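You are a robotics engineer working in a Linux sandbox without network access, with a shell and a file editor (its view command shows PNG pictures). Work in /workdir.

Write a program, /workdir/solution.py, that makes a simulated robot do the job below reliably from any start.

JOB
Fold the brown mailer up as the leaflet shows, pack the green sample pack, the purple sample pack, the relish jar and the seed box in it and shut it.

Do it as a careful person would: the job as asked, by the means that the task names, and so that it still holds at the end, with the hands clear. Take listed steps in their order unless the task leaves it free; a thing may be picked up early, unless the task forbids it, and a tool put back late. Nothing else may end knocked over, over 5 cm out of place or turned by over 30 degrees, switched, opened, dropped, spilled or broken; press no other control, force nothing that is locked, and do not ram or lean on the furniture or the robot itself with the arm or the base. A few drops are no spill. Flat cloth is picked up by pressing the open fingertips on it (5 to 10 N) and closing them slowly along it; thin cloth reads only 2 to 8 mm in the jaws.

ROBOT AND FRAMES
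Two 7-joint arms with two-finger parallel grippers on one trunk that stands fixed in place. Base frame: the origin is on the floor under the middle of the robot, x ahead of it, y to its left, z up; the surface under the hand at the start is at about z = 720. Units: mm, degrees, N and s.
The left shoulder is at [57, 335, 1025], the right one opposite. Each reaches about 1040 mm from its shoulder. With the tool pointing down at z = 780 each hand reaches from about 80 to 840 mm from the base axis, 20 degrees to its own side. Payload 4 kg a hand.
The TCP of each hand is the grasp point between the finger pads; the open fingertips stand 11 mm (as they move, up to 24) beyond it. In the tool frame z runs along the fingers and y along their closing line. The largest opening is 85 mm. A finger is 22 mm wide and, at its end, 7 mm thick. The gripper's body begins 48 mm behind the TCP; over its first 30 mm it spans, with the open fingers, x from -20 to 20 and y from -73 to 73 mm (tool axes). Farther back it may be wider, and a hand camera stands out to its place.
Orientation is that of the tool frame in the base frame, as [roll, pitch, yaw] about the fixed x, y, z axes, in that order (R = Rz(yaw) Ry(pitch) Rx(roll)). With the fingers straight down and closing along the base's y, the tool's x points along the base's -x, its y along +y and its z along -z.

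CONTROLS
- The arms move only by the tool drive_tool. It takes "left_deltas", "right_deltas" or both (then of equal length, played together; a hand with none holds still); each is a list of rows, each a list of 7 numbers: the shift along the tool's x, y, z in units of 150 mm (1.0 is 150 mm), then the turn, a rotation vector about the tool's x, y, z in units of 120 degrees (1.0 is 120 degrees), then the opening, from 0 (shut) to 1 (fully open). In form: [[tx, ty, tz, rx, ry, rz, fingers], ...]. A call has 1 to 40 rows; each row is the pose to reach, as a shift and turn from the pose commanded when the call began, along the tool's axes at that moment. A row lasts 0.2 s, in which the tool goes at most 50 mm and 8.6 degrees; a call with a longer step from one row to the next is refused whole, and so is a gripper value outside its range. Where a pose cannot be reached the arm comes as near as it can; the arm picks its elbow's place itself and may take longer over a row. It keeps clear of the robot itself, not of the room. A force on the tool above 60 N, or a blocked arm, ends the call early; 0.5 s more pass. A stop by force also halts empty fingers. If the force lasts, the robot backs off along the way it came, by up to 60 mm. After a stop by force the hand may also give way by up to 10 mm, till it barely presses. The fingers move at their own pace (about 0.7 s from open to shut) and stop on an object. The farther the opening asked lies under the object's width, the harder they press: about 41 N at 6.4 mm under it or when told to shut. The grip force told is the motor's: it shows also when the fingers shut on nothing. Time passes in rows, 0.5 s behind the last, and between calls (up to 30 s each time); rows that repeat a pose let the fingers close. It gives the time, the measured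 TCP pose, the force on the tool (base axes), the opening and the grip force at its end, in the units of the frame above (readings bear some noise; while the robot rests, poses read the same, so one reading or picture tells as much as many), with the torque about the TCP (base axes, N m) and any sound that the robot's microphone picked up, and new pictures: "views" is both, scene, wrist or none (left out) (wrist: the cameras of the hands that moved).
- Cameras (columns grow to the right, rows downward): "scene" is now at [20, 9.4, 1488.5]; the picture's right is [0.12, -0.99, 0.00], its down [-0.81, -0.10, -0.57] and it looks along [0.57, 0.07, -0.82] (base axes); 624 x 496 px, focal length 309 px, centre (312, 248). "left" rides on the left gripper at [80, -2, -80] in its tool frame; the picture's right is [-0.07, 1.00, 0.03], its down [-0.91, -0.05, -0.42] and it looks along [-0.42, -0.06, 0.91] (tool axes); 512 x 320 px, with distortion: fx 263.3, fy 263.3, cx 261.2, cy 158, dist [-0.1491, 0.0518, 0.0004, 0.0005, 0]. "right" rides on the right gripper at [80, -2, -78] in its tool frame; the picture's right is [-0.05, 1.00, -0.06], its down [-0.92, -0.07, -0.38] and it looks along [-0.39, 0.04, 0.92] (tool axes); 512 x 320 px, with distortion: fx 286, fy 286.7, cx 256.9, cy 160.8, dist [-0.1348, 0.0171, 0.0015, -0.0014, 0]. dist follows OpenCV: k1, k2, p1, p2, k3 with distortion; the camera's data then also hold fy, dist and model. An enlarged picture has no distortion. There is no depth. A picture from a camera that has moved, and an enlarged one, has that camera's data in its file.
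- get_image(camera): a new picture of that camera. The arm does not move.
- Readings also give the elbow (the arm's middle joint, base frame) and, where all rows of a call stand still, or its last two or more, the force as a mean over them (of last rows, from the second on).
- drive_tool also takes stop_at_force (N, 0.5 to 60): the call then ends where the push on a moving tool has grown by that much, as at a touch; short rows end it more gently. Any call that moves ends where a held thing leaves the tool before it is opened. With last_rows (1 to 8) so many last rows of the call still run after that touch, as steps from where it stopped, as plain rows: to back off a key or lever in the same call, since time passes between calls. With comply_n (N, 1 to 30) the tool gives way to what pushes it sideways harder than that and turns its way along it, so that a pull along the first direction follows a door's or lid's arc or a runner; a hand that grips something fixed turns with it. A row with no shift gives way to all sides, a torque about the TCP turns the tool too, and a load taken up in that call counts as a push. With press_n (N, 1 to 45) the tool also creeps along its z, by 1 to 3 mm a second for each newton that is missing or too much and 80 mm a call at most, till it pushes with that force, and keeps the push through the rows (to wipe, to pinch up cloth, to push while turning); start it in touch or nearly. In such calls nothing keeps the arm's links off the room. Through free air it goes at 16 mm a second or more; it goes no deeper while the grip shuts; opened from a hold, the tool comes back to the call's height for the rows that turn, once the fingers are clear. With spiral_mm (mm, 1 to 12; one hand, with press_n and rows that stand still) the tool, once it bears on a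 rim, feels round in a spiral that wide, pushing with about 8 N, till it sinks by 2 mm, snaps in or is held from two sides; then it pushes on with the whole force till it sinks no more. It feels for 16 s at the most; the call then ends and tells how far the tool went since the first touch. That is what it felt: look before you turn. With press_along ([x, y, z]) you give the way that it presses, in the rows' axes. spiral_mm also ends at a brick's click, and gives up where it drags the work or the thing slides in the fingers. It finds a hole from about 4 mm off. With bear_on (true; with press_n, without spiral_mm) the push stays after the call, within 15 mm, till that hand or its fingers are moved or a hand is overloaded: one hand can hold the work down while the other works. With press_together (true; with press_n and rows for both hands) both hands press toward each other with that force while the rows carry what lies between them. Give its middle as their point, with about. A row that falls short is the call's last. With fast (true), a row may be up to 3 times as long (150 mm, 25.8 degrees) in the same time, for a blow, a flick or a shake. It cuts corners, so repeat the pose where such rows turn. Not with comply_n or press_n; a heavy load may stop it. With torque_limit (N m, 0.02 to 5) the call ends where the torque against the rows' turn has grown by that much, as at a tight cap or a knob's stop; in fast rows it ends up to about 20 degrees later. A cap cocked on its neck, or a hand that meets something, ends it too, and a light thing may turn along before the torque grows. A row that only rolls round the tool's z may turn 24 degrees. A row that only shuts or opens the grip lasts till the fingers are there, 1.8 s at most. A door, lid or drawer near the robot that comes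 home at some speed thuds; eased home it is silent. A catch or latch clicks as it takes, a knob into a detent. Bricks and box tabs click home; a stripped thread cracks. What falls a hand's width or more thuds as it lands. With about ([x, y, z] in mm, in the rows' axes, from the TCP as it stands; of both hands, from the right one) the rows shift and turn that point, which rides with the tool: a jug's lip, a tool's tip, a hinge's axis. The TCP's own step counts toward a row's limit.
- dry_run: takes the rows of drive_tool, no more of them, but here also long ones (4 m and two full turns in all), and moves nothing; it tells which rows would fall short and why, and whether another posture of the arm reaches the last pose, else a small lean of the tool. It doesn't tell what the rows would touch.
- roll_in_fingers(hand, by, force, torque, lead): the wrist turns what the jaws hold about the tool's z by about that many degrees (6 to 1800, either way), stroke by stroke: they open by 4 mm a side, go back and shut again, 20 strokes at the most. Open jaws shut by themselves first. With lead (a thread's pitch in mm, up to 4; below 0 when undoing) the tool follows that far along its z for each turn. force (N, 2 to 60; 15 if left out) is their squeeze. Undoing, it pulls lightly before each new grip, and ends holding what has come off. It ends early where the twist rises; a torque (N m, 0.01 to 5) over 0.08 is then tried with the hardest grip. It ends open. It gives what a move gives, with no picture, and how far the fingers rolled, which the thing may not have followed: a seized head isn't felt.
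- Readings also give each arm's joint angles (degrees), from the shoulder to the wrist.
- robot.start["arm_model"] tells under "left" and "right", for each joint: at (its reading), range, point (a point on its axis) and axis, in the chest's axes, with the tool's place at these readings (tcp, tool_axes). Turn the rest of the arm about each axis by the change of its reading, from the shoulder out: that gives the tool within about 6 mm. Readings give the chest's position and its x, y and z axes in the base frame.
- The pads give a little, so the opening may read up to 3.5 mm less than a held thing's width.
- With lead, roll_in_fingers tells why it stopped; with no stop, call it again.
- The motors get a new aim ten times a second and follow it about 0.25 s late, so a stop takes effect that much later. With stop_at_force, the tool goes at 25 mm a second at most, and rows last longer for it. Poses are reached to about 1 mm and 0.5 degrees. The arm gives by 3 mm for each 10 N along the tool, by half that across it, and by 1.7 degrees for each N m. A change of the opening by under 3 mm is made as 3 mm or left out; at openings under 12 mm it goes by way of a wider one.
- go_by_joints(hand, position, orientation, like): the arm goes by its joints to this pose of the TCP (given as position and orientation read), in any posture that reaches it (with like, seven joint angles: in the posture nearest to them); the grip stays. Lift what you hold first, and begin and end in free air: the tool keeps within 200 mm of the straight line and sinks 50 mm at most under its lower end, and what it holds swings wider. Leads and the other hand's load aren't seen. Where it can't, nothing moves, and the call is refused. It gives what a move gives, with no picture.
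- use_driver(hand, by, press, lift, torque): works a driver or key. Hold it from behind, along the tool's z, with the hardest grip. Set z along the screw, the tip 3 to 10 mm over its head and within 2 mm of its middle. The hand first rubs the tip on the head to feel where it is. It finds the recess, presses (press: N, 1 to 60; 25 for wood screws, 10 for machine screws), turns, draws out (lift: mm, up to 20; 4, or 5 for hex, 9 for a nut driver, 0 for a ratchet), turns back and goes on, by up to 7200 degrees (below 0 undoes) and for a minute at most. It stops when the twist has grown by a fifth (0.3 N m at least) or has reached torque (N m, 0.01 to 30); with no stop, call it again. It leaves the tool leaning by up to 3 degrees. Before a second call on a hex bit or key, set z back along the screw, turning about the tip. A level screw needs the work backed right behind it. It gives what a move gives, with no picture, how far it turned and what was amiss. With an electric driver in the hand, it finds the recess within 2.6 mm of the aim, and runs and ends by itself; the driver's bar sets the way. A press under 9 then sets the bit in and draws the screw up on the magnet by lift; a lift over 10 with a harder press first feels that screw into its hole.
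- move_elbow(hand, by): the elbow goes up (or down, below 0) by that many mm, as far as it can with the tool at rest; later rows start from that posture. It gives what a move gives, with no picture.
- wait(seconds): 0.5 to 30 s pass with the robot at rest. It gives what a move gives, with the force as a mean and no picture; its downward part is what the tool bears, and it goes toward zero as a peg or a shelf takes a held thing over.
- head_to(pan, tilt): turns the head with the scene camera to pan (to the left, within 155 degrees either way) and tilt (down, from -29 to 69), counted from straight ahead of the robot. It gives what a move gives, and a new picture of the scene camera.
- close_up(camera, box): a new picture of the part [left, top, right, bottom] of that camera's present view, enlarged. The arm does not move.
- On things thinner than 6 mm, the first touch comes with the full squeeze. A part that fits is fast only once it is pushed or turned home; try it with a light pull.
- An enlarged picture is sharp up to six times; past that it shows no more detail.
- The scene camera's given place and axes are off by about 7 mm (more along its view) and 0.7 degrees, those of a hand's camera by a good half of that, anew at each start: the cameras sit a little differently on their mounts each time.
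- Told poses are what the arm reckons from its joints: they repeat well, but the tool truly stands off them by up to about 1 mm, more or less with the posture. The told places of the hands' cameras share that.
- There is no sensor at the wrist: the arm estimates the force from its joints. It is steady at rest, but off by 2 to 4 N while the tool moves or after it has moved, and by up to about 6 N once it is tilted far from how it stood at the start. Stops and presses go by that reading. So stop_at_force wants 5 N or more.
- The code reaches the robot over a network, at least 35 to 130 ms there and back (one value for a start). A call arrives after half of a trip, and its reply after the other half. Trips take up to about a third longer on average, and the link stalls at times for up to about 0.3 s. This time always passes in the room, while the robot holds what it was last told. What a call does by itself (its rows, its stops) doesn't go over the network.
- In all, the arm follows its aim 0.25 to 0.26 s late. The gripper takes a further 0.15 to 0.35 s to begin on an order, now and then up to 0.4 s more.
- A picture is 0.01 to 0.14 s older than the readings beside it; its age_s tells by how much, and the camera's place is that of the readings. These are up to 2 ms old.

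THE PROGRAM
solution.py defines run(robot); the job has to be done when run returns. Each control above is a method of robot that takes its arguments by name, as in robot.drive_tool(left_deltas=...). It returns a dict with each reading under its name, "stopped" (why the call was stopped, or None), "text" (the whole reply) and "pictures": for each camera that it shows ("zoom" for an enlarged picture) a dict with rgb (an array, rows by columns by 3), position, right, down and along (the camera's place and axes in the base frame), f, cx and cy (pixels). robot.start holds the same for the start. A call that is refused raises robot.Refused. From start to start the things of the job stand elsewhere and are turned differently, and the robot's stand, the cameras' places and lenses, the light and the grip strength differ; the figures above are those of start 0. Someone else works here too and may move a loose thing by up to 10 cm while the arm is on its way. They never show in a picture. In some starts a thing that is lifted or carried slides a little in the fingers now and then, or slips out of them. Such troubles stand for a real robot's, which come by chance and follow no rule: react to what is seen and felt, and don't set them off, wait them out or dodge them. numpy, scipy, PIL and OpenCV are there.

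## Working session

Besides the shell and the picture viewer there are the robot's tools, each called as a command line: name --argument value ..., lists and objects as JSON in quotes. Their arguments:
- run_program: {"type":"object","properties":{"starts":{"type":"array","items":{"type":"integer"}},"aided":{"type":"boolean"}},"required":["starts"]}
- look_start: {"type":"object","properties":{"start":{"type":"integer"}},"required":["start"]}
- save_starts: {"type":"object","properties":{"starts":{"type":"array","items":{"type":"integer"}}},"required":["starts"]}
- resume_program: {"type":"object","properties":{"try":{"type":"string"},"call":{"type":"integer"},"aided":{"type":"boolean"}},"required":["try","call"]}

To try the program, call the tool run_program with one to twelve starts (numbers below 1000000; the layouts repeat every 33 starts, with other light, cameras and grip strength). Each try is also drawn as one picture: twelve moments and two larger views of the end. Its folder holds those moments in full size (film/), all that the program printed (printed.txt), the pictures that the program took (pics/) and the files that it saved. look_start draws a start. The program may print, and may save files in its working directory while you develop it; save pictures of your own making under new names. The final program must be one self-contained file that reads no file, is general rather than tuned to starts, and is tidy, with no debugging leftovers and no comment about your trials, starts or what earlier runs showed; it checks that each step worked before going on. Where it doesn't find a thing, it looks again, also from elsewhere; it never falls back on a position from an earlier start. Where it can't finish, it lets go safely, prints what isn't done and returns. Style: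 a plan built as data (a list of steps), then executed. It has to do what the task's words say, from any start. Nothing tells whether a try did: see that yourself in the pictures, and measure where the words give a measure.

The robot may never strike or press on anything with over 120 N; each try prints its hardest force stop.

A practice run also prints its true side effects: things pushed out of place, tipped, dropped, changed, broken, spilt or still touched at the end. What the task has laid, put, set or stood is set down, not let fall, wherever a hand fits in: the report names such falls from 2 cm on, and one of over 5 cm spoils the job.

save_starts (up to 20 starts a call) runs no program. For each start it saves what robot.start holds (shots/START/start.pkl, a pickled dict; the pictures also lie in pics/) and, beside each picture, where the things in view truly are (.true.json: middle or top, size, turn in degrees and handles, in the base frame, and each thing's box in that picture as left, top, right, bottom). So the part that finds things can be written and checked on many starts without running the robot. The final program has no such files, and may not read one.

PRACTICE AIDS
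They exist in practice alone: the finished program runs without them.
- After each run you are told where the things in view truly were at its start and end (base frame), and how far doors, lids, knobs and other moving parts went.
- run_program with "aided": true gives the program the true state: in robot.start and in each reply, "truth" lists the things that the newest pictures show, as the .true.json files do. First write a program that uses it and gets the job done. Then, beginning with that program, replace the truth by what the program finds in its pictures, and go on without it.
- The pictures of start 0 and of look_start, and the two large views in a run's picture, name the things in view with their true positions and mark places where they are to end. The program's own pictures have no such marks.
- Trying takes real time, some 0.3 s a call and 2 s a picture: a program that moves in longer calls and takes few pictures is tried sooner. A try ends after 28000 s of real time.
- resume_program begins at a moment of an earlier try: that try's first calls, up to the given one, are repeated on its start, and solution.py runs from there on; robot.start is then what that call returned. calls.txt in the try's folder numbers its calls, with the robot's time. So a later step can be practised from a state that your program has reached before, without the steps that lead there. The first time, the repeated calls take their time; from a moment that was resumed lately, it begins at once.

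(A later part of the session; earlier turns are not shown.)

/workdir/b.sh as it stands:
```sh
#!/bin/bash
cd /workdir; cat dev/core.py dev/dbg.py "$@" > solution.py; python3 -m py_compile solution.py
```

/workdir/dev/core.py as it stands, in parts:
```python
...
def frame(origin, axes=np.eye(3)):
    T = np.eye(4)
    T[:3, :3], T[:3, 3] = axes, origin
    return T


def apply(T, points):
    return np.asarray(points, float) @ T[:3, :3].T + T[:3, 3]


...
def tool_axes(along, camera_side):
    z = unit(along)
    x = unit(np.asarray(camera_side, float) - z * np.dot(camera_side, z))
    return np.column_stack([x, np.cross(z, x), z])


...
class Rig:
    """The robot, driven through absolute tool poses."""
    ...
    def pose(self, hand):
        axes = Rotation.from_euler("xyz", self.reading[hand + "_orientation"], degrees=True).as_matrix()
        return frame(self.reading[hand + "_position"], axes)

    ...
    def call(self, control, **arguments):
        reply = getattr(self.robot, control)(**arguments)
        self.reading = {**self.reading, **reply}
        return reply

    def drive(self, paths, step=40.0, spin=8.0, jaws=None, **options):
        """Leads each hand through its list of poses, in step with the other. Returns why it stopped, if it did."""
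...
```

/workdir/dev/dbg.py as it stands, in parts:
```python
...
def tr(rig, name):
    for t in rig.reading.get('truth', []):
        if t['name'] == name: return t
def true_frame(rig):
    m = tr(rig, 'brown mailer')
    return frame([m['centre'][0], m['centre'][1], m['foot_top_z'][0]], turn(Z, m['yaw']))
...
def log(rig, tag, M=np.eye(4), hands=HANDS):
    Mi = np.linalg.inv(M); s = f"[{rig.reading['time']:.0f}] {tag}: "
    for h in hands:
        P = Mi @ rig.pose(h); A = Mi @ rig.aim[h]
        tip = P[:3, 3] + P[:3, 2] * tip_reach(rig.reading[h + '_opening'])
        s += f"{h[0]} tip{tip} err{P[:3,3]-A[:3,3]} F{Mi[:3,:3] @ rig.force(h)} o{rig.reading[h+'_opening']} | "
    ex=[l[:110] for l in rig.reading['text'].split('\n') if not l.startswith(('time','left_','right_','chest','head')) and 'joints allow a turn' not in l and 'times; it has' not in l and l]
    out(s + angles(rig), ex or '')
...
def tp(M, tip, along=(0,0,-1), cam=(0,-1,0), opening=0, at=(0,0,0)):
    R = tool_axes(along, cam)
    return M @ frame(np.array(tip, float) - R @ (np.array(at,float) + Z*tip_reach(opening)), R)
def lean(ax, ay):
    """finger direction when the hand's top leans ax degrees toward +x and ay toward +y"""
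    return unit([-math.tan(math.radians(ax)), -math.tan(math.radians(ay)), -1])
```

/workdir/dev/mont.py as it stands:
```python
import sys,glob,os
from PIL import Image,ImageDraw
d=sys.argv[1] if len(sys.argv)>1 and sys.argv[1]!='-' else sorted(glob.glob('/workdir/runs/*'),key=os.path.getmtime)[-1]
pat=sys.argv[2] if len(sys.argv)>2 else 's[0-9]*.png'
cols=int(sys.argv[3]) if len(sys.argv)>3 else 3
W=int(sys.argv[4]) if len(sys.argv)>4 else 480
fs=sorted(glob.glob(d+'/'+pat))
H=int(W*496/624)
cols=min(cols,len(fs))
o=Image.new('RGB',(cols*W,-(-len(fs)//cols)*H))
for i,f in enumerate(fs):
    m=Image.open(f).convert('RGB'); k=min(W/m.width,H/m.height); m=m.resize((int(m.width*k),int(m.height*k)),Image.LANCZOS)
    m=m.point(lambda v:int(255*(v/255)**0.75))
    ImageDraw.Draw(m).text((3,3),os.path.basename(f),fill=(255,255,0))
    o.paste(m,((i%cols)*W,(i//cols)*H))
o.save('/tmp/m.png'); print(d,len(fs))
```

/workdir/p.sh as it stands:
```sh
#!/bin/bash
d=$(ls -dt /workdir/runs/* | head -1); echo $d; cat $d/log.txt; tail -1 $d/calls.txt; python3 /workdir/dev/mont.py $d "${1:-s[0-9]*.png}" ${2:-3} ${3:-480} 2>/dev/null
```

```bash
cd /workdir; ./p.sh
```

```text
/workdir/runs/011_start2
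[7] outer: l tip[10.8 31.5  4.9] err[ 0.7  1.4 19.8] F[-4.4 -5.4 36. ] o0.0 | r tip[  27.3 -127.     1. ] err[-0.6 -0.6  1.6] F[-0.9  1.3  3.7] o0.0 | M463,-14,722 y-110 t0  
[9] push: l tip[10.1 38.6  4.9] err[-0.2  8.1 19.8] F[-2.1  3.9 32.7] o0.0 | r tip[  28.6 -108.6    0.8] err[ 0.6 -9.2  1.4] F[  1.5 -13.4   5.6] o0.0 | M471,-17,722 y-109 t0  
[10] a3 1.0: r tip[  29.6 -106.8    2.1] err[ 1.6 -7.5 -0.9] F[  0.3 -10.4   1.2] o0.0 | M473,-18,722 y-109 t0 fW=1 
[11] a6 3.1: r tip[  29.4 -106.8    4.2] err[ 1.4 -7.7 -1.5] F[  0.9 -11.3   0.1] o0.0 | M473,-18,722 y-109 t0 fW=3 
[12] a6 3.5: r tip[  29.4 -106.7    4.6] err[ 1.3 -7.6 -1.1] F[  1.2 -11.6   0.3] o0.0 | M473,-18,722 y-109 t0 fW=4 
[12] a9 6.0: r tip[  29.4 -106.3    7. ] err[ 1.3 -7.5 -1.3] F[  1.7 -11.6  -0.6] o0.0 | M473,-18,722 y-109 t0 fW=6 
[13] a12 8.6: r tip[  29.3 -106.1    9.7] err[ 1.2 -7.7 -1.2] F[ -1.8 -12.8  -0.4] o0.0 | M473,-18,722 y-109 t0 fW=9 
[14] a15 11.3: r tip[  29.3 -105.7   12.3] err[ 1.2 -7.8 -1.2] F[ -0.3 -12.3  -1.1] o0.0 | M473,-18,722 y-109 t0 fW=11 
[15] a18 13.9: r tip[  29.4 -104.9   14.7] err[ 1.3 -7.7 -1.3] F[ -0.7 -11.1  -1. ] o0.0 | M473,-18,722 y-109 t0 fW=14 
[16] rel: r tip[  27.2 -131.8   71. ] err[-0.8 -0.3  0.6] F[-0.8 -0.9  1.8] o0.0 | M473,-18,722 y-109 t0  
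[20] outer: l tip[11.  31.6  4.9] err[ 0.8  1.5 19.8] F[-3.8 -5.6 37.1] o0.0 | r tip[  27.5 -126.9    0.9] err[-0.5 -0.4  1.5] F[-1.2 -0.2  3. ] o0.0 | M465,-16,722 y-109 t0  
[21] push: l tip[10.7 37.   5.1] err[ 0.4  6.6 20. ] F[-1.3  3.4 33.9] o0.0 | r tip[  28.9 -111.7    1. ] err[ 0.9 -6.5  1.6] F[ -0.4 -10.2   5.4] o0.0 | M470,-18,722 y-109 t0  
[22] 70: r tip[ 28.1 -74.4  50.2] err[ 0.1 -0.5  0.3] F[-0.6 -2.8  1.4] o0.0 | M473,-18,722 y-108 t0 fW=1 
[24] rel: r tip[  27.7 -131.9   71.2] err[-0.2 -0.5  0.8] F[-1.3 -2.4  0.5] o0.0 | M473,-18,722 y-108 t0 fW=1 
[27] inner: l tip[10.8 31.8  5. ] err[ 0.7  1.6 19.9] F[-4.5 -6.9 34.3] o0.0 | r tip[ 27.5 -85.7   3.4] err[-0.5 -0.5  1.8] F[-1.1 -2.   4.5] o70.4 | M468,-17,722 y-109 t0 fW=1 
[29] push: l tip[10.4 36.3  4.9] err[ 0.2  5.9 19.8] F[-2.7  0.5 31.9] o0.0 | r tip[ 27.9 -69.9   2.8] err[-0.1 -6.1  0.8] F[-0.9 -8.9  4.8] o72.0 | M472,-18,722 y-108 t0 fW=1 
[30] 70: r tip[ 27.6 -33.1  52.8] err[-0.3 -0.7  0.7] F[-2.  -1.6  0.3] o70.4 | M474,-19,722 y-108 t0 fW=2 
[32] rel: r tip[ 28.4 -90.2  73.4] err[ 0.4 -0.1  0.8] F[-2.  -1.2  1.5] o70.4 | M474,-19,722 y-108 t0 fW=2 
[35] inner: l tip[11.  32.4  5. ] err[ 0.8  2.2 19.9] F[-3.6 -5.3 34.4] o0.0 | r tip[ 28.1 -85.6   3.3] err[ 0.1 -0.5  1.7] F[ 0.9 -1.1  4.9] o70.4 | M471,-18,722 y-108 t0 fW=2 
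[36] push: l tip[10.5 36.1  5. ] err[ 0.3  5.8 19.9] F[-2.   1.3 32.8] o0.0 | r tip[ 28.1 -70.3   2.9] err[ 0.1 -6.5  0.9] F[ -0.  -10.6   3.8] o72.0 | M475,-19,722 y-108 t0 fW=2 
[37] a3 4.2: r tip[ 28.5 -69.9   4.6] err[ 0.5 -6.2 -1. ] F[ 0.3 -9.8  0.3] o71.7 | M475,-19,722 y-108 t0 fW=4 
[38] a6 6.1: r tip[ 28.8 -69.2   6.6] err[ 0.8 -5.7 -1.8] F[  0.5 -10.   -0.2] o71.7 | M475,-20,722 y-108 t0 fW=6 
[39] a6 6.2: r tip[ 28.8 -69.2   6.7] err[ 0.8 -5.7 -1.7] F[  0.6 -10.   -0.3] o71.7 | M475,-20,722 y-108 t0 fW=6 
[40] a9 8.7: r tip[ 28.7 -68.9   9.3] err[ 0.7 -5.7 -1.8] F[ -0.5 -10.2  -0.6] o71.7 | M475,-20,722 y-108 t0 fW=9 
[40] a12 11.4: r tip[ 28.7 -68.6  11.7] err[ 0.7 -5.9 -1.9] F[ 0.9 -9.   0.2] o71.0 | M476,-20,722 y-108 t0 fW=11 
[41] a15 14.0: r tip[ 28.8 -67.9  14.3] err[ 0.8 -5.8 -2. ] F[ 1.9 -9.3 -1. ] o71.0 | M476,-20,722 y-108 t0 fW=14 
[42] a18 16.7: r tip[ 28.8 -67.2  16.9] err[ 0.8 -5.8 -2.1] F[-0.  -9.3 -0.6] o71.0 | M476,-20,722 y-108 t0 fW=17 
[44] rel: r tip[ 28.1 -91.   72.8] err[ 0.1 -0.9  0.2] F[-2.6 -0.2  0.7] o70.4 | M476,-19,722 y-108 t0 fW=3 
37 44.4 s drive_tool
```

```bash
cd /workdir; cat > dev/e3.py <<'E'
def run(robot):
    g = Rig(robot); M = true_frame(g)
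    x=28
    L=lambda p:tp(M,p,lean(-35,10))
    g.drive({'left':[L((10,30,60))],'right':[tp(M,(x,-135,60))]},jaws={'left':0,'right':0})
    for name,cam,op,at,ln,pre,top in (('outer',(1,0,0),0,(0,-6.5,0),0,17,30),('outer',(1,0,0),0,(0,-6.5,0),0,17,70),):
        M = true_frame(g)
        R=lambda y,z:tp(M,(x,y,z),lean(0,ln),cam,op,at)
        g.drive({'left':[L((10,30,15))],'right':[R(-125,40),R(-122,10)]},jaws={'right':op})
        g.drive({'left':[L((10,30,-15))],'right':[R(-120,-1)]},step=8); log(g,name,M)
        a0=tr(g,'brown mailer front wall')['now']
        if a0>8: break
        def arc(a): return R(-56.5+pre*.7*math.cos(math.radians(a))-(58-pre*.3)*math.cos(math.radians(a)),(58-pre*.15)*math.sin(math.radians(a))-0.5)
        g.drive({'right':[R(-118,a0-1),arc(a0)]},step=6); log(g,'push',M)
        for a in range(10,top+1,10):
            g.drive({'right':[arc(max(a0,b)) for b in range(a-8,a+1,2)]}); log(g,f'a{a} {tr(g,"brown mailer front wall")["now"]}',M,['right'])
        g.drive({'right':[R(-125,58*math.sin(math.radians(top))+5)]},step=20); log(g,'rel',M,['right'])
        g.call('wait',seconds=4); log(g,'wait',M,['right'])
E
./b.sh dev/e3.py
```

```text
(no output)
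```

run_program --starts '[2]' --aided true

```text
start 2: the program ran to its end; ended at 41 s after 21 calls; force stops 0; side effects: sample box is still touched; picture: runs/012_start2/film.png
truly, at the start (base frame, mm): brown mailer middle [462.0, -13.0, 722.0], turned -110.0 degrees; sample pack middle [705.0, -333.0, 738.0], turned -49.0 degrees; brown mailer inside top [466.0, -14.0, 723.0], turned -110.0 degrees; sample pack middle [737.0, 140.0, 738.0], turned -112.0 degrees; relish jar middle [702.0, 282.0, 738.0], turned -94.0 degrees; seed box middle [558.0, -293.0, 729.0], turned 107.0 degrees; brown mailer left inner wall middle [527.0, 168.0, 722.0], turned to 0.0 degrees (shut 90.0, open 0.0); brown mailer left wall top middle [516.0, 138.0, 722.0], turned to 0.0 degrees (shut 90.0, open 0.0); brown mailer left outer wall middle [505.0, 107.0, 722.0], turned to -0.0 degrees (shut 90.0, open 0.0); brown mailer left back ear middle [582.0, 72.0, 722.0], turned to 0.0 degrees (shut 90.0, open 0.0); brown mailer left front ear middle [423.0, 128.0, 722.0], turned to -0.0 degrees (shut 90.0, open 0.0); brown mailer left lid wing middle [659.0, 32.0, 722.0], turned to 0.0 degrees (shut 90.0, open 0.0); brown mailer right back ear middle [501.0, -154.0, 722.0], turned to 0.0 degrees (shut 90.0, open 0.0); brown mailer right lid wing middle [586.0, -172.0, 722.0], turned to 0.0 degrees (shut 90.0, open 0.0); brown mailer back wall middle [543.0, -42.0, 722.0], turned to -0.0 degrees (shut 90.0, open 0.0); brown mailer front wall middle [382.0, 16.0, 722.0], turned to 0.0 degrees (shut 90.0, open 0.0)
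truly, at the end (base frame, mm): brown mailer middle [477.0, -20.0, 722.0], turned -109.0 degrees; sample pack middle [705.0, -333.0, 738.0], turned -49.0 degrees; brown mailer inside top [481.0, -22.0, 723.0], turned -109.0 degrees; sample pack middle [737.0, 140.0, 738.0], turned -112.0 degrees; relish jar middle [702.0, 282.0, 738.0], turned -94.0 degrees; seed box middle [558.0, -293.0, 729.0], turned 107.0 degrees; brown mailer back wall middle [559.0, -48.0, 722.0], turned to 0.0 degrees (shut 90.0, open 0.0); brown mailer front wall middle [397.0, 7.0, 724.0], turned to 3.2 degrees (shut 90.0, open 0.0); brown mailer left back ear middle [595.0, 66.0, 722.0], turned to 0.1 degrees (shut 90.0, open 0.0); brown mailer left outer wall middle [518.0, 101.0, 722.0], turned to 0.0 degrees (shut 90.0, open 0.0); brown mailer right back ear middle [519.0, -161.0, 722.0], turned to 0.1 degrees (shut 90.0, open 0.0); brown mailer right front ear middle [359.0, -107.0, 724.0], turned to 0.0 degrees (shut 90.0, open 0.0); brown mailer right outer wall middle [437.0, -141.0, 722.0], turned to 0.1 degrees (shut 90.0, open 0.0); brown mailer lid middle [638.0, -74.0, 722.0], turned to -0.0 degrees (shut 90.0, open 0.0); brown mailer left wall top middle [528.0, 131.0, 722.0], turned to -0.0 degrees (shut 90.0, open 0.0); brown mailer left front ear middle [436.0, 120.0, 724.0], turned to 0.0 degrees (shut 90.0, open 0.0)
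truly, parts that move: brown mailer left inner wall turns from 90 (shut) to 0 (open) degrees: 0 at the start, 0 to 0 on the way, 0 at the end; brown mailer left wall top turns from 90 (shut) to 0 (open) degrees: 0 at the start, 0 to 0 on the way, -0 at the end; brown mailer left outer wall turns from 90 (shut) to 0 (open) degrees: -0 at the start, -0 to 0.1 on the way, 0 at the end; brown mailer left back ear turns from 90 (shut) to 0 (open) degrees: 0 at the start, 0 to 0.1 on the way, 0.1 at the end; brown mailer left front ear turns from 90 (shut) to 0 (open) degrees: -0 at the start, -0 to -0 on the way, 0 at the end; brown mailer left lid wing turns from 90 (shut) to 0 (open) degrees: 0 at the start, 0 to 0 on the way, 0 at the end; brown mailer right back ear turns from 90 (shut) to 0 (open) degrees: 0 at the start, 0 to 0.1 on the way, 0.1 at the end; brown mailer right lid wing turns from 90 (shut) to 0 (open) degrees: 0 at the start, 0 to 0 on the way, 0 at the end
```

```bash
cd /workdir; ./p.sh
```

```text
/workdir/runs/012_start2
[7] outer: l tip[10.8 31.9  4.9] err[ 0.6  1.8 19.8] F[-4.2 -4.7 36. ] o0.0 | r tip[  27.3 -127.6    0.8] err[-0.7 -1.2  1.8] F[ 0.1 -1.   5.8] o0.0 | M463,-15,722 y-110 t0  
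[9] push: l tip[10.5 37.   5. ] err[ 0.3  6.6 19.9] F[-3.   1.8 34.4] o0.0 | r tip[  28.1 -111.4    0.6] err[ 0.1 -7.1  1.1] F[  1.3 -10.3   5.2] o0.0 | M469,-16,722 y-109 t0  
[11] a10 7.4: r tip[  28.8 -109.8    8.1] err[ 0.7 -6.1 -1. ] F[ -0.2 -10.3  -0.6] o0.0 | M469,-17,722 y-109 t0 fW=7 
[12] a20 0.2: r tip[  28.5 -101.    19.2] err[0.4 0.6 0.8] F[-0.2 -1.5  1.9] o0.0 | M470,-17,722 y-109 t0  
[14] a30 0.2: r tip[ 27.7 -99.2  27.5] err[-0.3 -0.7  0.3] F[-0.9 -1.6 -0.4] o0.0 | M470,-17,722 y-109 t0  
[15] rel: r tip[  27.7 -131.6   34.4] err[-0.3 -0.2  0.4] F[-0.5 -1.2  1.1] o0.0 | M470,-17,722 y-109 t0  
[20] wait: r tip[  27.9 -132.    34.6] err[-0.1 -0.5  0.6] F[-0.6 -1.3  1.2] o0.0 | M470,-17,722 y-109 t0  
[22] outer: l tip[11.  32.3  4.9] err[ 0.8  2.1 19.8] F[-3.6 -5.3 33.8] o0.0 | r tip[  27.6 -127.4    0.8] err[-0.4 -1.   1.8] F[ 0.2 -0.3  6.4] o0.0 | M471,-18,722 y-109 t0  
[24] push: l tip[10.5 38.1  5.1] err[ 0.2  7.6 20. ] F[-1.4  1.9 31.7] o0.0 | r tip[  28.  -111.5    0.5] err[-0.1 -7.2  0.8] F[  1.1 -13.7   4. ] o0.0 | M477,-20,722 y-109 t0  
[25] a10 7.0: r tip[  28.6 -110.6    7.7] err[ 0.5 -7.  -1.4] F[  0.7 -12.1  -0.3] o0.0 | M477,-20,722 y-109 t0 fW=7 
[27] a20 15.8: r tip[  28.5 -108.7   16.2] err[ 0.5 -6.9 -2.2] F[  0.1 -10.7  -2.2] o0.0 | M477,-20,722 y-109 t0 fW=16 
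[29] a30 3.2: r tip[ 27.5 -98.8  27.5] err[-0.5 -0.3  0.3] F[-1.7 -0.   2.2] o0.0 | M477,-20,722 y-109 t0 fW=3 
[30] a40 3.2: r tip[ 27.9 -94.8  36.2] err[-0.1 -0.5  1.1] F[-2.2 -1.5 -0.1] o0.0 | M477,-20,722 y-109 t0 fW=3 
[32] a50 3.2: r tip[ 28.1 -89.9  42.8] err[ 0.1 -0.6  0.9] F[-0.8 -0.4  1.5] o0.0 | M477,-20,722 y-109 t0 fW=3 
[34] a60 3.2: r tip[ 27.6 -83.9  48.1] err[-0.4 -0.5  0.6] F[ 0.1 -1.1  0.8] o0.0 | M477,-20,722 y-109 t0 fW=3 
[35] a70 3.2: r tip[ 28.  -77.2  52. ] err[-0.  -0.2  0.4] F[-0.9 -1.8  0.1] o0.0 | M477,-20,722 y-109 t0 fW=3 
[36] rel: r tip[  27.9 -132.    59.9] err[-0.1 -0.6  0.4] F[-1.9 -0.2  1. ] o0.0 | M477,-20,722 y-109 t0 fW=3 
[41] wait: r tip[  27.8 -132.1   59.8] err[-0.2 -0.6  0.3] F[-2.  -0.3  0.9] o0.0 | M477,-20,722 y-109 t0 fW=3 
21 41.0 s wait
```

```bash
cd /workdir; cat > dev/e3.py <<'E'
def run(robot):
    g = Rig(robot); M = true_frame(g)
    x=38
    L=lambda p:tp(M,p,lean(-35,10))
    g.drive({'left':[L((20,30,60))],'right':[tp(M,(x,-135,60))]},jaws={'left':0,'right':0})
    for name,cam,op,at,ln,pre,top in (('corner',(1,-0.6,0),0,(-11,-6.5,0),(0,0),17,40),('outer+10',(1,0,0),0,(0,-6.5,0),(0,10),17,40),('outer roll',(1,-0.1,0),0,(-11,-6.5,0),(-5,3),17,40),('inner',(1,0,0),60,(0,30,0),(0,-5),17,40),('inner',(1,0,0),60,(0,30,0),(0,-5),11,40),('inner corner',(1,-.3,0),60,(-11,30,0),(0,-5),17,40),):
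        M = true_frame(g)
        R=lambda y,z:tp(M,(x,y,z),lean(*ln),cam,op,at)
        a0=tr(g,'brown mailer front wall')['now']
        if a0>8: break
        g.drive({'left':[L((20,30,15))],'right':[R(-125,40),R(-122,10)]},jaws={'right':op})
        g.drive({'left':[L((20,30,-15))],'right':[R(-120,-1)]},step=8); log(g,name,M)
        def arc(a): return R(-56.5+pre*.7*math.cos(math.radians(a))-(58-pre*.3)*math.cos(math.radians(a)),(58-pre*.15)*math.sin(math.radians(a))-0.5)
        g.drive({'right':[R(-118,a0-1),arc(a0)],'left':[L((20,26,-15))]},step=6); log(g,'push',M)
        for a in range(8,top+1,8):
            g.drive({'right':[arc(max(a0,b)) for b in range(a-6,a+1,2)]}); log(g,f'a{a} {tr(g,"brown mailer front wall")["now"]}',M,['right'])
            if tr(g,"brown mailer front wall")["now"]<a-10: break
        g.drive({'right':[R(-125,58*math.sin(math.radians(top))+5)]},step=20); log(g,'rel',M,['right'])
E
./b.sh dev/e3.py
```

```text
(no output)
```

run_program --starts '[2]' --aided true

```text
start 2: the program ran to its end; ended at 17 s after 10 calls; force stops 0; side effects: sample box is still touched; picture: runs/013_start2/film.png
truly, at the start (base frame, mm): brown mailer middle [462.0, -13.0, 722.0], turned -110.0 degrees; sample pack middle [705.0, -333.0, 738.0], turned -49.0 degrees; brown mailer inside top [466.0, -14.0, 723.0], turned -110.0 degrees; sample pack middle [737.0, 140.0, 738.0], turned -112.0 degrees; relish jar middle [702.0, 282.0, 738.0], turned -94.0 degrees; seed box middle [558.0, -293.0, 729.0], turned 107.0 degrees; brown mailer left inner wall middle [527.0, 168.0, 722.0], turned to 0.0 degrees (shut 90.0, open 0.0); brown mailer left wall top middle [516.0, 138.0, 722.0], turned to 0.0 degrees (shut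 90.0, open 0.0); brown mailer left outer wall middle [505.0, 107.0, 722.0], turned to -0.0 degrees (shut 90.0, open 0.0); brown mailer left back ear middle [582.0, 72.0, 722.0], turned to 0.0 degrees (shut 90.0, open 0.0); brown mailer left front ear middle [423.0, 128.0, 722.0], turned to -0.0 degrees (shut 90.0, open 0.0); brown mailer left lid wing middle [659.0, 32.0, 722.0], turned to 0.0 degrees (shut 90.0, open 0.0); brown mailer right back ear middle [501.0, -154.0, 722.0], turned to 0.0 degrees (shut 90.0, open 0.0); brown mailer right lid wing middle [586.0, -172.0, 722.0], turned to 0.0 degrees (shut 90.0, open 0.0); brown mailer back wall middle [543.0, -42.0, 722.0], turned to -0.0 degrees (shut 90.0, open 0.0); brown mailer front wall middle [382.0, 16.0, 722.0], turned to 0.0 degrees (shut 90.0, open 0.0)
truly, at the end (base frame, mm): brown mailer middle [468.0, -16.0, 722.0], turned -109.0 degrees; sample pack middle [705.0, -333.0, 738.0], turned -49.0 degrees; brown mailer inside top [471.0, -17.0, 723.0], turned -109.0 degrees; sample pack middle [737.0, 140.0, 738.0], turned -112.0 degrees; relish jar middle [702.0, 282.0, 738.0], turned -94.0 degrees; seed box middle [558.0, -293.0, 729.0], turned 107.0 degrees; brown mailer back wall middle [548.0, -44.0, 722.0], turned to 0.0 degrees (shut 90.0, open 0.0); brown mailer front wall middle [387.0, 12.0, 726.0], turned to 8.3 degrees (shut 90.0, open 0.0); brown mailer right front ear middle [349.0, -101.0, 726.0], turned to 0.0 degrees (shut 90.0, open 0.0); brown mailer right back ear middle [507.0, -157.0, 722.0], turned to 0.0 degrees (shut 90.0, open 0.0); brown mailer right outer wall middle [425.0, -136.0, 722.0], turned to 0.0 degrees (shut 90.0, open 0.0); brown mailer left back ear middle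 [587.0, 69.0, 722.0], turned to 0.0 degrees (shut 90.0, open 0.0); brown mailer left outer wall middle [510.0, 104.0, 722.0], turned to 0.1 degrees (shut 90.0, open 0.0); brown mailer lid middle [627.0, -72.0, 722.0], turned to -0.0 degrees (shut 90.0, open 0.0); brown mailer right wall top middle [415.0, -167.0, 722.0], turned to -0.0 degrees (shut 90.0, open 0.0); brown mailer left wall top middle [520.0, 135.0, 722.0], turned to 0.0 degrees (shut 90.0, open 0.0)
truly, parts that move: brown mailer left inner wall turns from 90 (shut) to 0 (open) degrees: 0 at the start, 0 to 0 on the way, 0 at the end; brown mailer left wall top turns from 90 (shut) to 0 (open) degrees: 0 at the start, 0 to 0 on the way, 0 at the end; brown mailer left outer wall turns from 90 (shut) to 0 (open) degrees: -0 at the start, -0 to 0.1 on the way, 0.1 at the end; brown mailer left back ear turns from 90 (shut) to 0 (open) degrees: 0 at the start, 0 to 0 on the way, 0 at the end; brown mailer left front ear turns from 90 (shut) to 0 (open) degrees: -0 at the start, -0 to -0 on the way, 0 at the end; brown mailer left lid wing turns from 90 (shut) to 0 (open) degrees: 0 at the start, 0 to 0 on the way, 0 at the end; brown mailer right back ear turns from 90 (shut) to 0 (open) degrees: 0 at the start, 0 to 0 on the way, 0 at the end; brown mailer right lid wing turns from 90 (shut) to 0 (open) degrees: 0 at the start, 0 to 0 on the way, 0 at the end
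```

```bash
cd /workdir; ./p.sh
```

```text
/workdir/runs/013_start2
[7] corner: l tip[21.1 32.1  4.9] err[ 0.9  1.8 19.8] F[-4.6 -5.  35.5] o0.0 | r tip[  43.6 -132.1    0.8] err[-0.5 -0.9  1.8] F[ 0.8 -1.4  4. ] o0.0 | M464,-15,722 y-110 t0  
[8] push: l tip[20.7 35.   4.8] err[ 0.6  8.3 19.8] F[-0.5  5.  32.6] o0.0 | r tip[  44.6 -116.3    0.6] err[ 0.5 -7.2  1.1] F[  2.3 -11.7   5.1] o0.0 | M467,-16,722 y-109 t0  
[10] a8 5.1: r tip[  44.6 -115.7    5.8] err[ 0.4 -7.  -1.4] F[  0.5 -10.6  -0.5] o0.0 | M467,-16,722 y-109 t0 fW=5 
[11] a16 12.5: r tip[  44.5 -114.9   13.3] err[ 0.4 -7.4 -1.4] F[ -0.3 -11.5  -1.5] o0.0 | M467,-16,722 y-109 t0 fW=12 
[13] a24 20.4: r tip[  44.5 -112.6   20.6] err[ 0.4 -7.1 -1.4] F[  0.3 -12.3  -0.7] o0.0 | M467,-16,722 y-109 t0 fW=20 
[14] a32 28.0: r tip[  44.7 -109.    28.3] err[ 0.6 -6.2 -0.5] F[ 1.3 -9.7  0.1] o0.0 | M468,-16,722 y-109 t0 fW=28 
[16] a40 8.3: r tip[ 43.9 -99.5  35.4] err[-0.2 -0.4  0.3] F[-1.4 -0.4  1.6] o0.0 | M468,-16,722 y-109 t0 fW=8 
[16] rel: r tip[  44.  -137.2   43. ] err[-0.1 -1.   0.8] F[-0.5 -1.2  2.2] o0.0 | M468,-16,722 y-109 t0 fW=8 
10 16.5 s drive_tool
```

```bash
cd /workdir; cat > dev/e3.py <<'E'
def run(robot):
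    g = Rig(robot); M = true_frame(g)
    x=38
    L=lambda p:tp(M,p,lean(-35,10))
    fw=lambda:tr(g,'brown mailer front wall')['now']
    g.drive({'left':[L((20,30,60))],'right':[tp(M,(x,-135,60))]},jaws={'left':0,'right':0})
    cam,op,at,ln=(1,-0.6,0),0,(-11,-6.5,0),(0,0)
    R=lambda y,z:tp(M,(x,y,z),lean(*ln),cam,op,at)
    g.drive({'left':[L((20,30,15))],'right':[R(-125,40),R(-122,10)]},jaws={'right':op})
    g.drive({'left':[L((20,30,-17))],'right':[R(-120,-1)]},step=8); log(g,'down',M)
    def arc(a,N=18,T=6):
        c,s=math.cos(math.radians(a)),math.sin(math.radians(a)); T*=min(1,a/10)
        return R(-56.5-57*c+.65*(N*c+T*s),57*s+.43*(T*c-N*s))
    g.drive({'right':[arc(0)],'left':[L((20,18,-17))]},step=6); log(g,'push',M)
    for a in range(12,61,12):
        g.drive({'right':[arc(b) for b in range(a-9,a+1,3)]}); log(g,f'a{a} {fw()}',M,['right'])
    g.drive({'right':[R(-105,60),R(-135,45)],'left':[L((20,25,-17))]},step=20); log(g,'rel',M,['right'])
    def arc2(a,r=45):
        c,s=math.cos(math.radians(a)),math.sin(math.radians(a))
        return tp(M,(60,-56.5-r*c-1.5*s,1.5+r*s-1.5*c),lean(20,-25),(0,-1,0),0,(-11,0,0))
    g.drive({'right':[arc2(10,70)]})
    for top in (75,90,105,120,135):
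        a0=max(10,fw()-25)
        g.drive({'right':[arc2(a) for a in np.arange(a0,top,8)]+[arc2(top)]}); log(g,f'top {top} {fw()}',M)
        g.drive({'right':[arc2(a) for a in np.arange(top,top-50,-12)]}); log(g,f'rel {fw()}',M,['right'])
    g.call('wait',seconds=20); log(g,f'wait {fw()}',M,['right'])
E
./b.sh dev/e3.py
```

```text
(no output)
```

run_program --starts '[2]' --aided true

```text
start 2: the program ran to its end; ended at 69 s after 22 calls; force stops 0; side effects: sample box is still touched; picture: runs/014_start2/film.png
truly, at the start (base frame, mm): brown mailer middle [462.0, -13.0, 722.0], turned -110.0 degrees; sample pack middle [705.0, -333.0, 738.0], turned -49.0 degrees; brown mailer inside top [466.0, -14.0, 723.0], turned -110.0 degrees; sample pack middle [737.0, 140.0, 738.0], turned -112.0 degrees; relish jar middle [702.0, 282.0, 738.0], turned -94.0 degrees; seed box middle [558.0, -293.0, 729.0], turned 107.0 degrees; brown mailer left inner wall middle [527.0, 168.0, 722.0], turned to 0.0 degrees (shut 90.0, open 0.0); brown mailer left wall top middle [516.0, 138.0, 722.0], turned to 0.0 degrees (shut 90.0, open 0.0); brown mailer left outer wall middle [505.0, 107.0, 722.0], turned to -0.0 degrees (shut 90.0, open 0.0); brown mailer left back ear middle [582.0, 72.0, 722.0], turned to 0.0 degrees (shut 90.0, open 0.0); brown mailer left front ear middle [423.0, 128.0, 722.0], turned to -0.0 degrees (shut 90.0, open 0.0); brown mailer left lid wing middle [659.0, 32.0, 722.0], turned to 0.0 degrees (shut 90.0, open 0.0); brown mailer right back ear middle [501.0, -154.0, 722.0], turned to 0.0 degrees (shut 90.0, open 0.0); brown mailer right lid wing middle [586.0, -172.0, 722.0], turned to 0.0 degrees (shut 90.0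, open 0.0); brown mailer back wall middle [543.0, -42.0, 722.0], turned to -0.0 degrees (shut 90.0, open 0.0); brown mailer front wall middle [382.0, 16.0, 722.0], turned to 0.0 degrees (shut 90.0, open 0.0)
truly, at the end (base frame, mm): brown mailer middle [463.0, -15.0, 722.0], turned -110.0 degrees; brown mailer inside top [467.0, -16.0, 723.0], turned -110.0 degrees; sample pack middle [737.0, 140.0, 738.0], turned -112.0 degrees; relish jar middle [702.0, 282.0, 738.0], turned -94.0 degrees; brown mailer back wall middle [544.0, -44.0, 722.0], turned to 0.0 degrees (shut 90.0, open 0.0); brown mailer right front ear middle [344.0, -99.0, 724.0], turned to 0.0 degrees (shut 90.0, open 0.0); brown mailer front wall middle [383.0, 14.0, 724.0], turned to 3.3 degrees (shut 90.0, open 0.0); brown mailer right outer wall middle [420.0, -135.0, 722.0], turned to 0.0 degrees (shut 90.0, open 0.0); brown mailer right back ear middle [502.0, -156.0, 722.0], turned to 0.0 degrees (shut 90.0, open 0.0); brown mailer left back ear middle [583.0, 70.0, 722.0], turned to 0.0 degrees (shut 90.0, open 0.0); brown mailer lid middle [623.0, -72.0, 722.0], turned to -0.0 degrees (shut 90.0, open 0.0); brown mailer left outer wall middle [507.0, 105.0, 722.0], turned to 0.0 degrees (shut 90.0, open 0.0); brown mailer right wall top middle [409.0, -165.0, 722.0], turned to -0.0 degrees (shut 90.0, open 0.0); brown mailer right inner wall middle [399.0, -195.0, 722.0], turned to -0.0 degrees (shut 90.0, open 0.0); brown mailer left wall top middle [518.0, 136.0, 722.0], turned to -0.0 degrees (shut 90.0, open 0.0); brown mailer right lid wing middle [587.0, -174.0, 722.0], turned to 0.0 degrees (shut 90.0, open 0.0)
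truly, parts that move: brown mailer left inner wall turns from 90 (shut) to 0 (open) degrees: 0 at the start, 0 to 0 on the way, 0 at the end; brown mailer left wall top turns from 90 (shut) to 0 (open) degrees: 0 at the start, 0 to 0 on the way, -0 at the end; brown mailer left outer wall turns from 90 (shut) to 0 (open) degrees: -0 at the start, -0 to -0 on the way, 0 at the end; brown mailer left back ear turns from 90 (shut) to 0 (open) degrees: 0 at the start, 0 to 0 on the way, 0 at the end; brown mailer left front ear turns from 90 (shut) to 0 (open) degrees: -0 at the start, -0 to -0 on the way, 0 at the end; brown mailer left lid wing turns from 90 (shut) to 0 (open) degrees: 0 at the start, 0 to 0 on the way, 0 at the end; brown mailer right back ear turns from 90 (shut) to 0 (open) degrees: 0 at the start, 0 to 0 on the way, 0 at the end; brown mailer right lid wing turns from 90 (shut) to 0 (open) degrees: 0 at the start, 0 to 0 on the way, 0 at the end
```

```bash
cd /workdir; ./p.sh
```

```text
/workdir/runs/014_start2
[7] down: l tip[21.3 32.5  4.9] err[ 1.1  2.2 21.8] F[-4.9 -4.7 38.6] o0.0 | r tip[  43.7 -132.2    0.8] err[-0.4 -1.   1.8] F[ 0.8 -1.3  3.8] o0.0 | M464,-15,722 y-110 t0  
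[8] push: l tip[21.3 32.5  4.8] err[ 1.  13.7 21.7] F[ 0.8 13.  33.3] o0.0 | r tip[  44.  -119.5    0.8] err[-0.1 -6.2  0.8] F[ -0.1 -10.6   4.5] o0.0 | M464,-15,722 y-110 t0  
[10] a12 10.6: r tip[  44.1 -118.4   11.1] err[ 0.  -6.8 -1.6] F[-2.8 -9.9 -0.9] o0.0 | M464,-15,722 y-110 t0 fW=11 
[11] a24 20.7: r tip[  44.1 -115.7   21.5] err[-0.  -7.7 -0.9] F[ -1.5 -12.3   0.5] o0.0 | M464,-15,722 y-110 t0 fW=21 
[13] a36 3.8: r tip[  44.1 -102.5   31.1] err[ 0.  -0.4  0.1] F[-1.  -2.4  1.1] o0.0 | M463,-14,722 y-110 t0 fW=4 
[14] a48 3.8: r tip[ 43.6 -95.3  38.9] err[-0.5 -0.1  0.6] F[ 0.  -0.6  0.4] o0.0 | M463,-14,722 y-110 t0 fW=4 
[16] a60 3.8: r tip[ 44.1 -87.4  44. ] err[ 0.1 -0.4  0.1] F[-1.8 -0.7  1.3] o0.0 | M463,-14,722 y-110 t0 fW=4 
[17] rel: r tip[  44.3 -146.6   45.4] err[ 0.2 -0.4  0.4] F[-2.9 -0.6  1.1] o0.0 | M463,-14,722 y-110 t0 fW=4 
[24] top 75 3.3: l tip[20.8 31.4  5. ] err[ 0.5  6.  21.9] F[-2.9  1.5 37.5] o0.0 | r tip[ 58.9 -79.2  40. ] err[ 0.6  0.4 -0.5] F[-0.6 -1.6  0.3] o0.0 | M463,-14,722 y-110 t0 fW=3 
[26] rel 3.3: r tip[  57.4 -107.2   17.3] err[-1.   0.1  0.8] F[-0.4 -2.8  0.6] o0.0 | M463,-14,722 y-110 t0 fW=3 
[29] top 90 3.3: l tip[20.9 31.5  5. ] err[ 0.6  6.  21.9] F[-2.9  1.5 37.5] o0.0 | r tip[ 58.6 -68.8  42.7] err[ 0.2 -0.8  0.3] F[-1.2 -1.7  0.5] o0.0 | M463,-14,722 y-110 t0 fW=3 
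[32] rel 3.3: r tip[  58.4 -101.2   26.4] err[ 0.  -0.2 -0. ] F[-0.8 -1.6  0.8] o0.0 | M463,-14,722 y-110 t0 fW=3 
[35] top 105 3.3: l tip[20.9 31.5  5. ] err[ 0.6  6.  21.9] F[-3.1  1.2 37.5] o0.0 | r tip[ 58.1 -55.8  41.7] err[-0.3  0.5  0.4] F[-0.5 -3.1  0.7] o0.0 | M463,-15,722 y-110 t0 fW=3 
[37] rel 3.3: r tip[ 58.4 -92.7  34.5] err[-0.1 -0.4  0.2] F[ 0.1 -1.9 -0.8] o0.0 | M463,-15,722 y-110 t0 fW=3 
[41] top 120 3.4: l tip[20.9 31.5  5. ] err[ 0.6  6.  21.9] F[-2.8  1.3 37.4] o0.0 | r tip[ 58.6 -45.2  37.5] err[0.1 0.1 0.4] F[-0.4 -2.3  0.4] o0.0 | M463,-15,722 y-110 t0 fW=3 
[42] rel 3.4: r tip[ 58.2 -81.7  40.5] err[-0.2  0.2  0.7] F[-0.8 -1.4 -0.6] o0.0 | M463,-15,722 y-110 t0 fW=3 
[46] top 135 3.3: l tip[20.9 31.6  5. ] err[ 0.7  6.2 21.9] F[-3.   1.2 37.5] o0.0 | r tip[ 57.7 -35.3  30.5] err[-0.7  0.5  0.2] F[-1.6 -2.1  1.2] o0.0 | M463,-15,722 y-110 t0 fW=3 
[48] rel 3.3: r tip[ 57.7 -70.4  42.5] err[-0.7 -0.   0.2] F[-0.3 -1.4  0.2] o0.0 | M463,-15,722 y-110 t0 fW=3 
[69] wait 3.3: r tip[ 57.8 -70.2  42.5] err[-0.7  0.2  0.2] F[-0.4 -1.4  0.4] o0.0 | M463,-15,722 y-110 t0 fW=3 
22 68.7 s wait
```

```bash
cd /workdir; cat > dev/e4.py <<'E'
import pickle
def run(robot):
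    g = Rig(robot); M = true_frame(g)
    T=g.aim['left'].copy(); T[1,3]+=150
    g.drive({'left':[T]})
    P=[]
    for c in ((110,-40),(110,150),(-110,-40),(-110,150)):
        R=tool_axes(lean(0,23),(0,-1,0))
        g.drive({'right':[M@frame(np.array([c[0],c[1]+30,300])-R@np.array([80,0,-80]),R)]})
        g.call('wait',seconds=.5)
        for box in ([90,0,290,125],[230,0,430,125],[90,115,290,240],[230,115,430,240]):
            P.append(g.call('close_up',camera='right',box=box)['pictures']['zoom'])
    pickle.dump((M,P),open('tiles.pkl','wb'))
E
./b.sh dev/e4.py
```

```text
(no output)
```

run_program --starts '[2]' --aided true

```text
start 2: the program ran to its end; ended at 16 s after 25 calls; force stops 0; side effects: none; picture: runs/015_start2/film.png
truly, at the start (base frame, mm): brown mailer middle [462.0, -13.0, 722.0], turned -110.0 degrees; sample pack middle [705.0, -333.0, 738.0], turned -49.0 degrees; brown mailer inside top [466.0, -14.0, 723.0], turned -110.0 degrees; sample pack middle [737.0, 140.0, 738.0], turned -112.0 degrees; relish jar middle [702.0, 282.0, 738.0], turned -94.0 degrees; seed box middle [558.0, -293.0, 729.0], turned 107.0 degrees; brown mailer left inner wall middle [527.0, 168.0, 722.0], turned to 0.0 degrees (shut 90.0, open 0.0); brown mailer left wall top middle [516.0, 138.0, 722.0], turned to 0.0 degrees (shut 90.0, open 0.0); brown mailer left outer wall middle [505.0, 107.0, 722.0], turned to -0.0 degrees (shut 90.0, open 0.0); brown mailer left back ear middle [582.0, 72.0, 722.0], turned to 0.0 degrees (shut 90.0, open 0.0); brown mailer left front ear middle [423.0, 128.0, 722.0], turned to -0.0 degrees (shut 90.0, open 0.0); brown mailer left lid wing middle [659.0, 32.0, 722.0], turned to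 0.0 degrees (shut 90.0, open 0.0); brown mailer right back ear middle [501.0, -154.0, 722.0], turned to 0.0 degrees (shut 90.0, open 0.0); brown mailer right lid wing middle [586.0, -172.0, 722.0], turned to 0.0 degrees (shut 90.0, open 0.0); brown mailer back wall middle [543.0, -42.0, 722.0], turned to -0.0 degrees (shut 90.0, open 0.0); brown mailer front wall middle [382.0, 16.0, 722.0], turned to 0.0 degrees (shut 90.0, open 0.0)
truly, at the end (base frame, mm): brown mailer middle [462.0, -13.0, 722.0], turned -110.0 degrees; brown mailer inside top [466.0, -14.0, 723.0], turned -110.0 degrees; sample pack middle [737.0, 140.0, 738.0], turned -112.0 degrees; relish jar middle [702.0, 282.0, 738.0], turned -94.0 degrees; seed box middle [558.0, -293.0, 729.0], turned 107.0 degrees; brown mailer left back ear middle [582.0, 72.0, 722.0], turned to 0.0 degrees (shut 90.0, open 0.0); brown mailer left outer wall middle [505.0, 107.0, 722.0], turned to -0.0 degrees (shut 90.0, open 0.0); brown mailer left wall top middle [516.0, 138.0, 722.0], turned to 0.0 degrees (shut 90.0, open 0.0); brown mailer left lid wing middle [659.0, 32.0, 722.0], turned to 0.0 degrees (shut 90.0, open 0.0); brown mailer left inner wall middle [527.0, 168.0, 722.0], turned to 0.0 degrees (shut 90.0, open 0.0); brown mailer back wall middle [543.0, -42.0, 722.0], turned to -0.0 degrees (shut 90.0, open 0.0); brown mailer lid middle [621.0, -70.0, 722.0], turned to -0.0 degrees (shut 90.0, open 0.0); brown mailer left front ear middle [423.0, 128.0, 722.0], turned to -0.0 degrees (shut 90.0, open 0.0); brown mailer front wall middle [382.0, 16.0, 722.0], turned to 0.0 degrees (shut 90.0, open 0.0); brown mailer tuck flap middle [697.0, -97.0, 722.0], turned to -0.0 degrees (shut 90.0, open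 0.0); brown mailer right back ear middle [501.0, -154.0, 722.0], turned to 0.0 degrees (shut 90.0, open 0.0)
truly, parts that move: brown mailer left inner wall turns from 90 (shut) to 0 (open) degrees: 0 at the start, 0 to 0 on the way, 0 at the end; brown mailer left wall top turns from 90 (shut) to 0 (open) degrees: 0 at the start, 0 to 0 on the way, 0 at the end; brown mailer left outer wall turns from 90 (shut) to 0 (open) degrees: -0 at the start, -0 to -0 on the way, -0 at the end; brown mailer left back ear turns from 90 (shut) to 0 (open) degrees: 0 at the start, 0 to 0 on the way, 0 at the end; brown mailer left front ear turns from 90 (shut) to 0 (open) degrees: -0 at the start, -0 to -0 on the way, -0 at the end; brown mailer left lid wing turns from 90 (shut) to 0 (open) degrees: 0 at the start, 0 to 0 on the way, 0 at the end; brown mailer right back ear turns from 90 (shut) to 0 (open) degrees: 0 at the start, 0 to 0 on the way, 0 at the end; brown mailer right lid wing turns from 90 (shut) to 0 (open) degrees: 0 at the start, 0 to 0 on the way, 0 at the end
```

```bash
cd /workdir; cp $(ls -dt runs/* | head -1)/tiles.pkl dev/; cat > dev/mosaic.py <<'E'
import pickle,sys
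sys.path.insert(0,'dev')
from core import *
M,P=pickle.load(open('dev/tiles.pkl','rb'))
S=4
x,y=np.meshgrid(np.arange(-240,240,1/S),np.arange(290,-130,-1/S))
pts=apply(M,np.stack([x,y,3.4+0*x],-1))
acc=np.zeros(x.shape+(3,),'f4');w=np.zeros(x.shape,'f4')
for q in P:
    d=pts-q['position'];z=d@q['along']
    u=(q['cx']+q['f']*(d@q['right'])/z).astype('f4');v=(q['cy']+q['f']*(d@q['down'])/z).astype('f4')
    k=np.clip(np.minimum(np.minimum(u,511-u),np.minimum(v,319-v)),0,None)
    im=cv2.remap(q['rgb'],u,v,cv2.INTER_CUBIC)
    m=k>w; acc[m]=im[m]; w[m]=k[m]
im=acc.astype('u1'); cv2.imwrite('dev/mosaic.png',im[...,::-1])
for k in range(-240,240,20):
    cv2.line(im,((k+240)*S,0),((k+240)*S,9999),(0,120,255),1); cv2.putText(im,str(k),((k+240)*S,12),0,.4,(255,0,0))
for k in range(-120,290,20):
    cv2.line(im,(0,(290-k)*S),(9999,(290-k)*S),(0,120,255),1); cv2.putText(im,str(k),(0,(290-k)*S),0,.4,(255,0,0))
cv2.imwrite('/tmp/m.png',im[...,::-1])
E
python3 dev/mosaic.py
```

```text
(no output)
```

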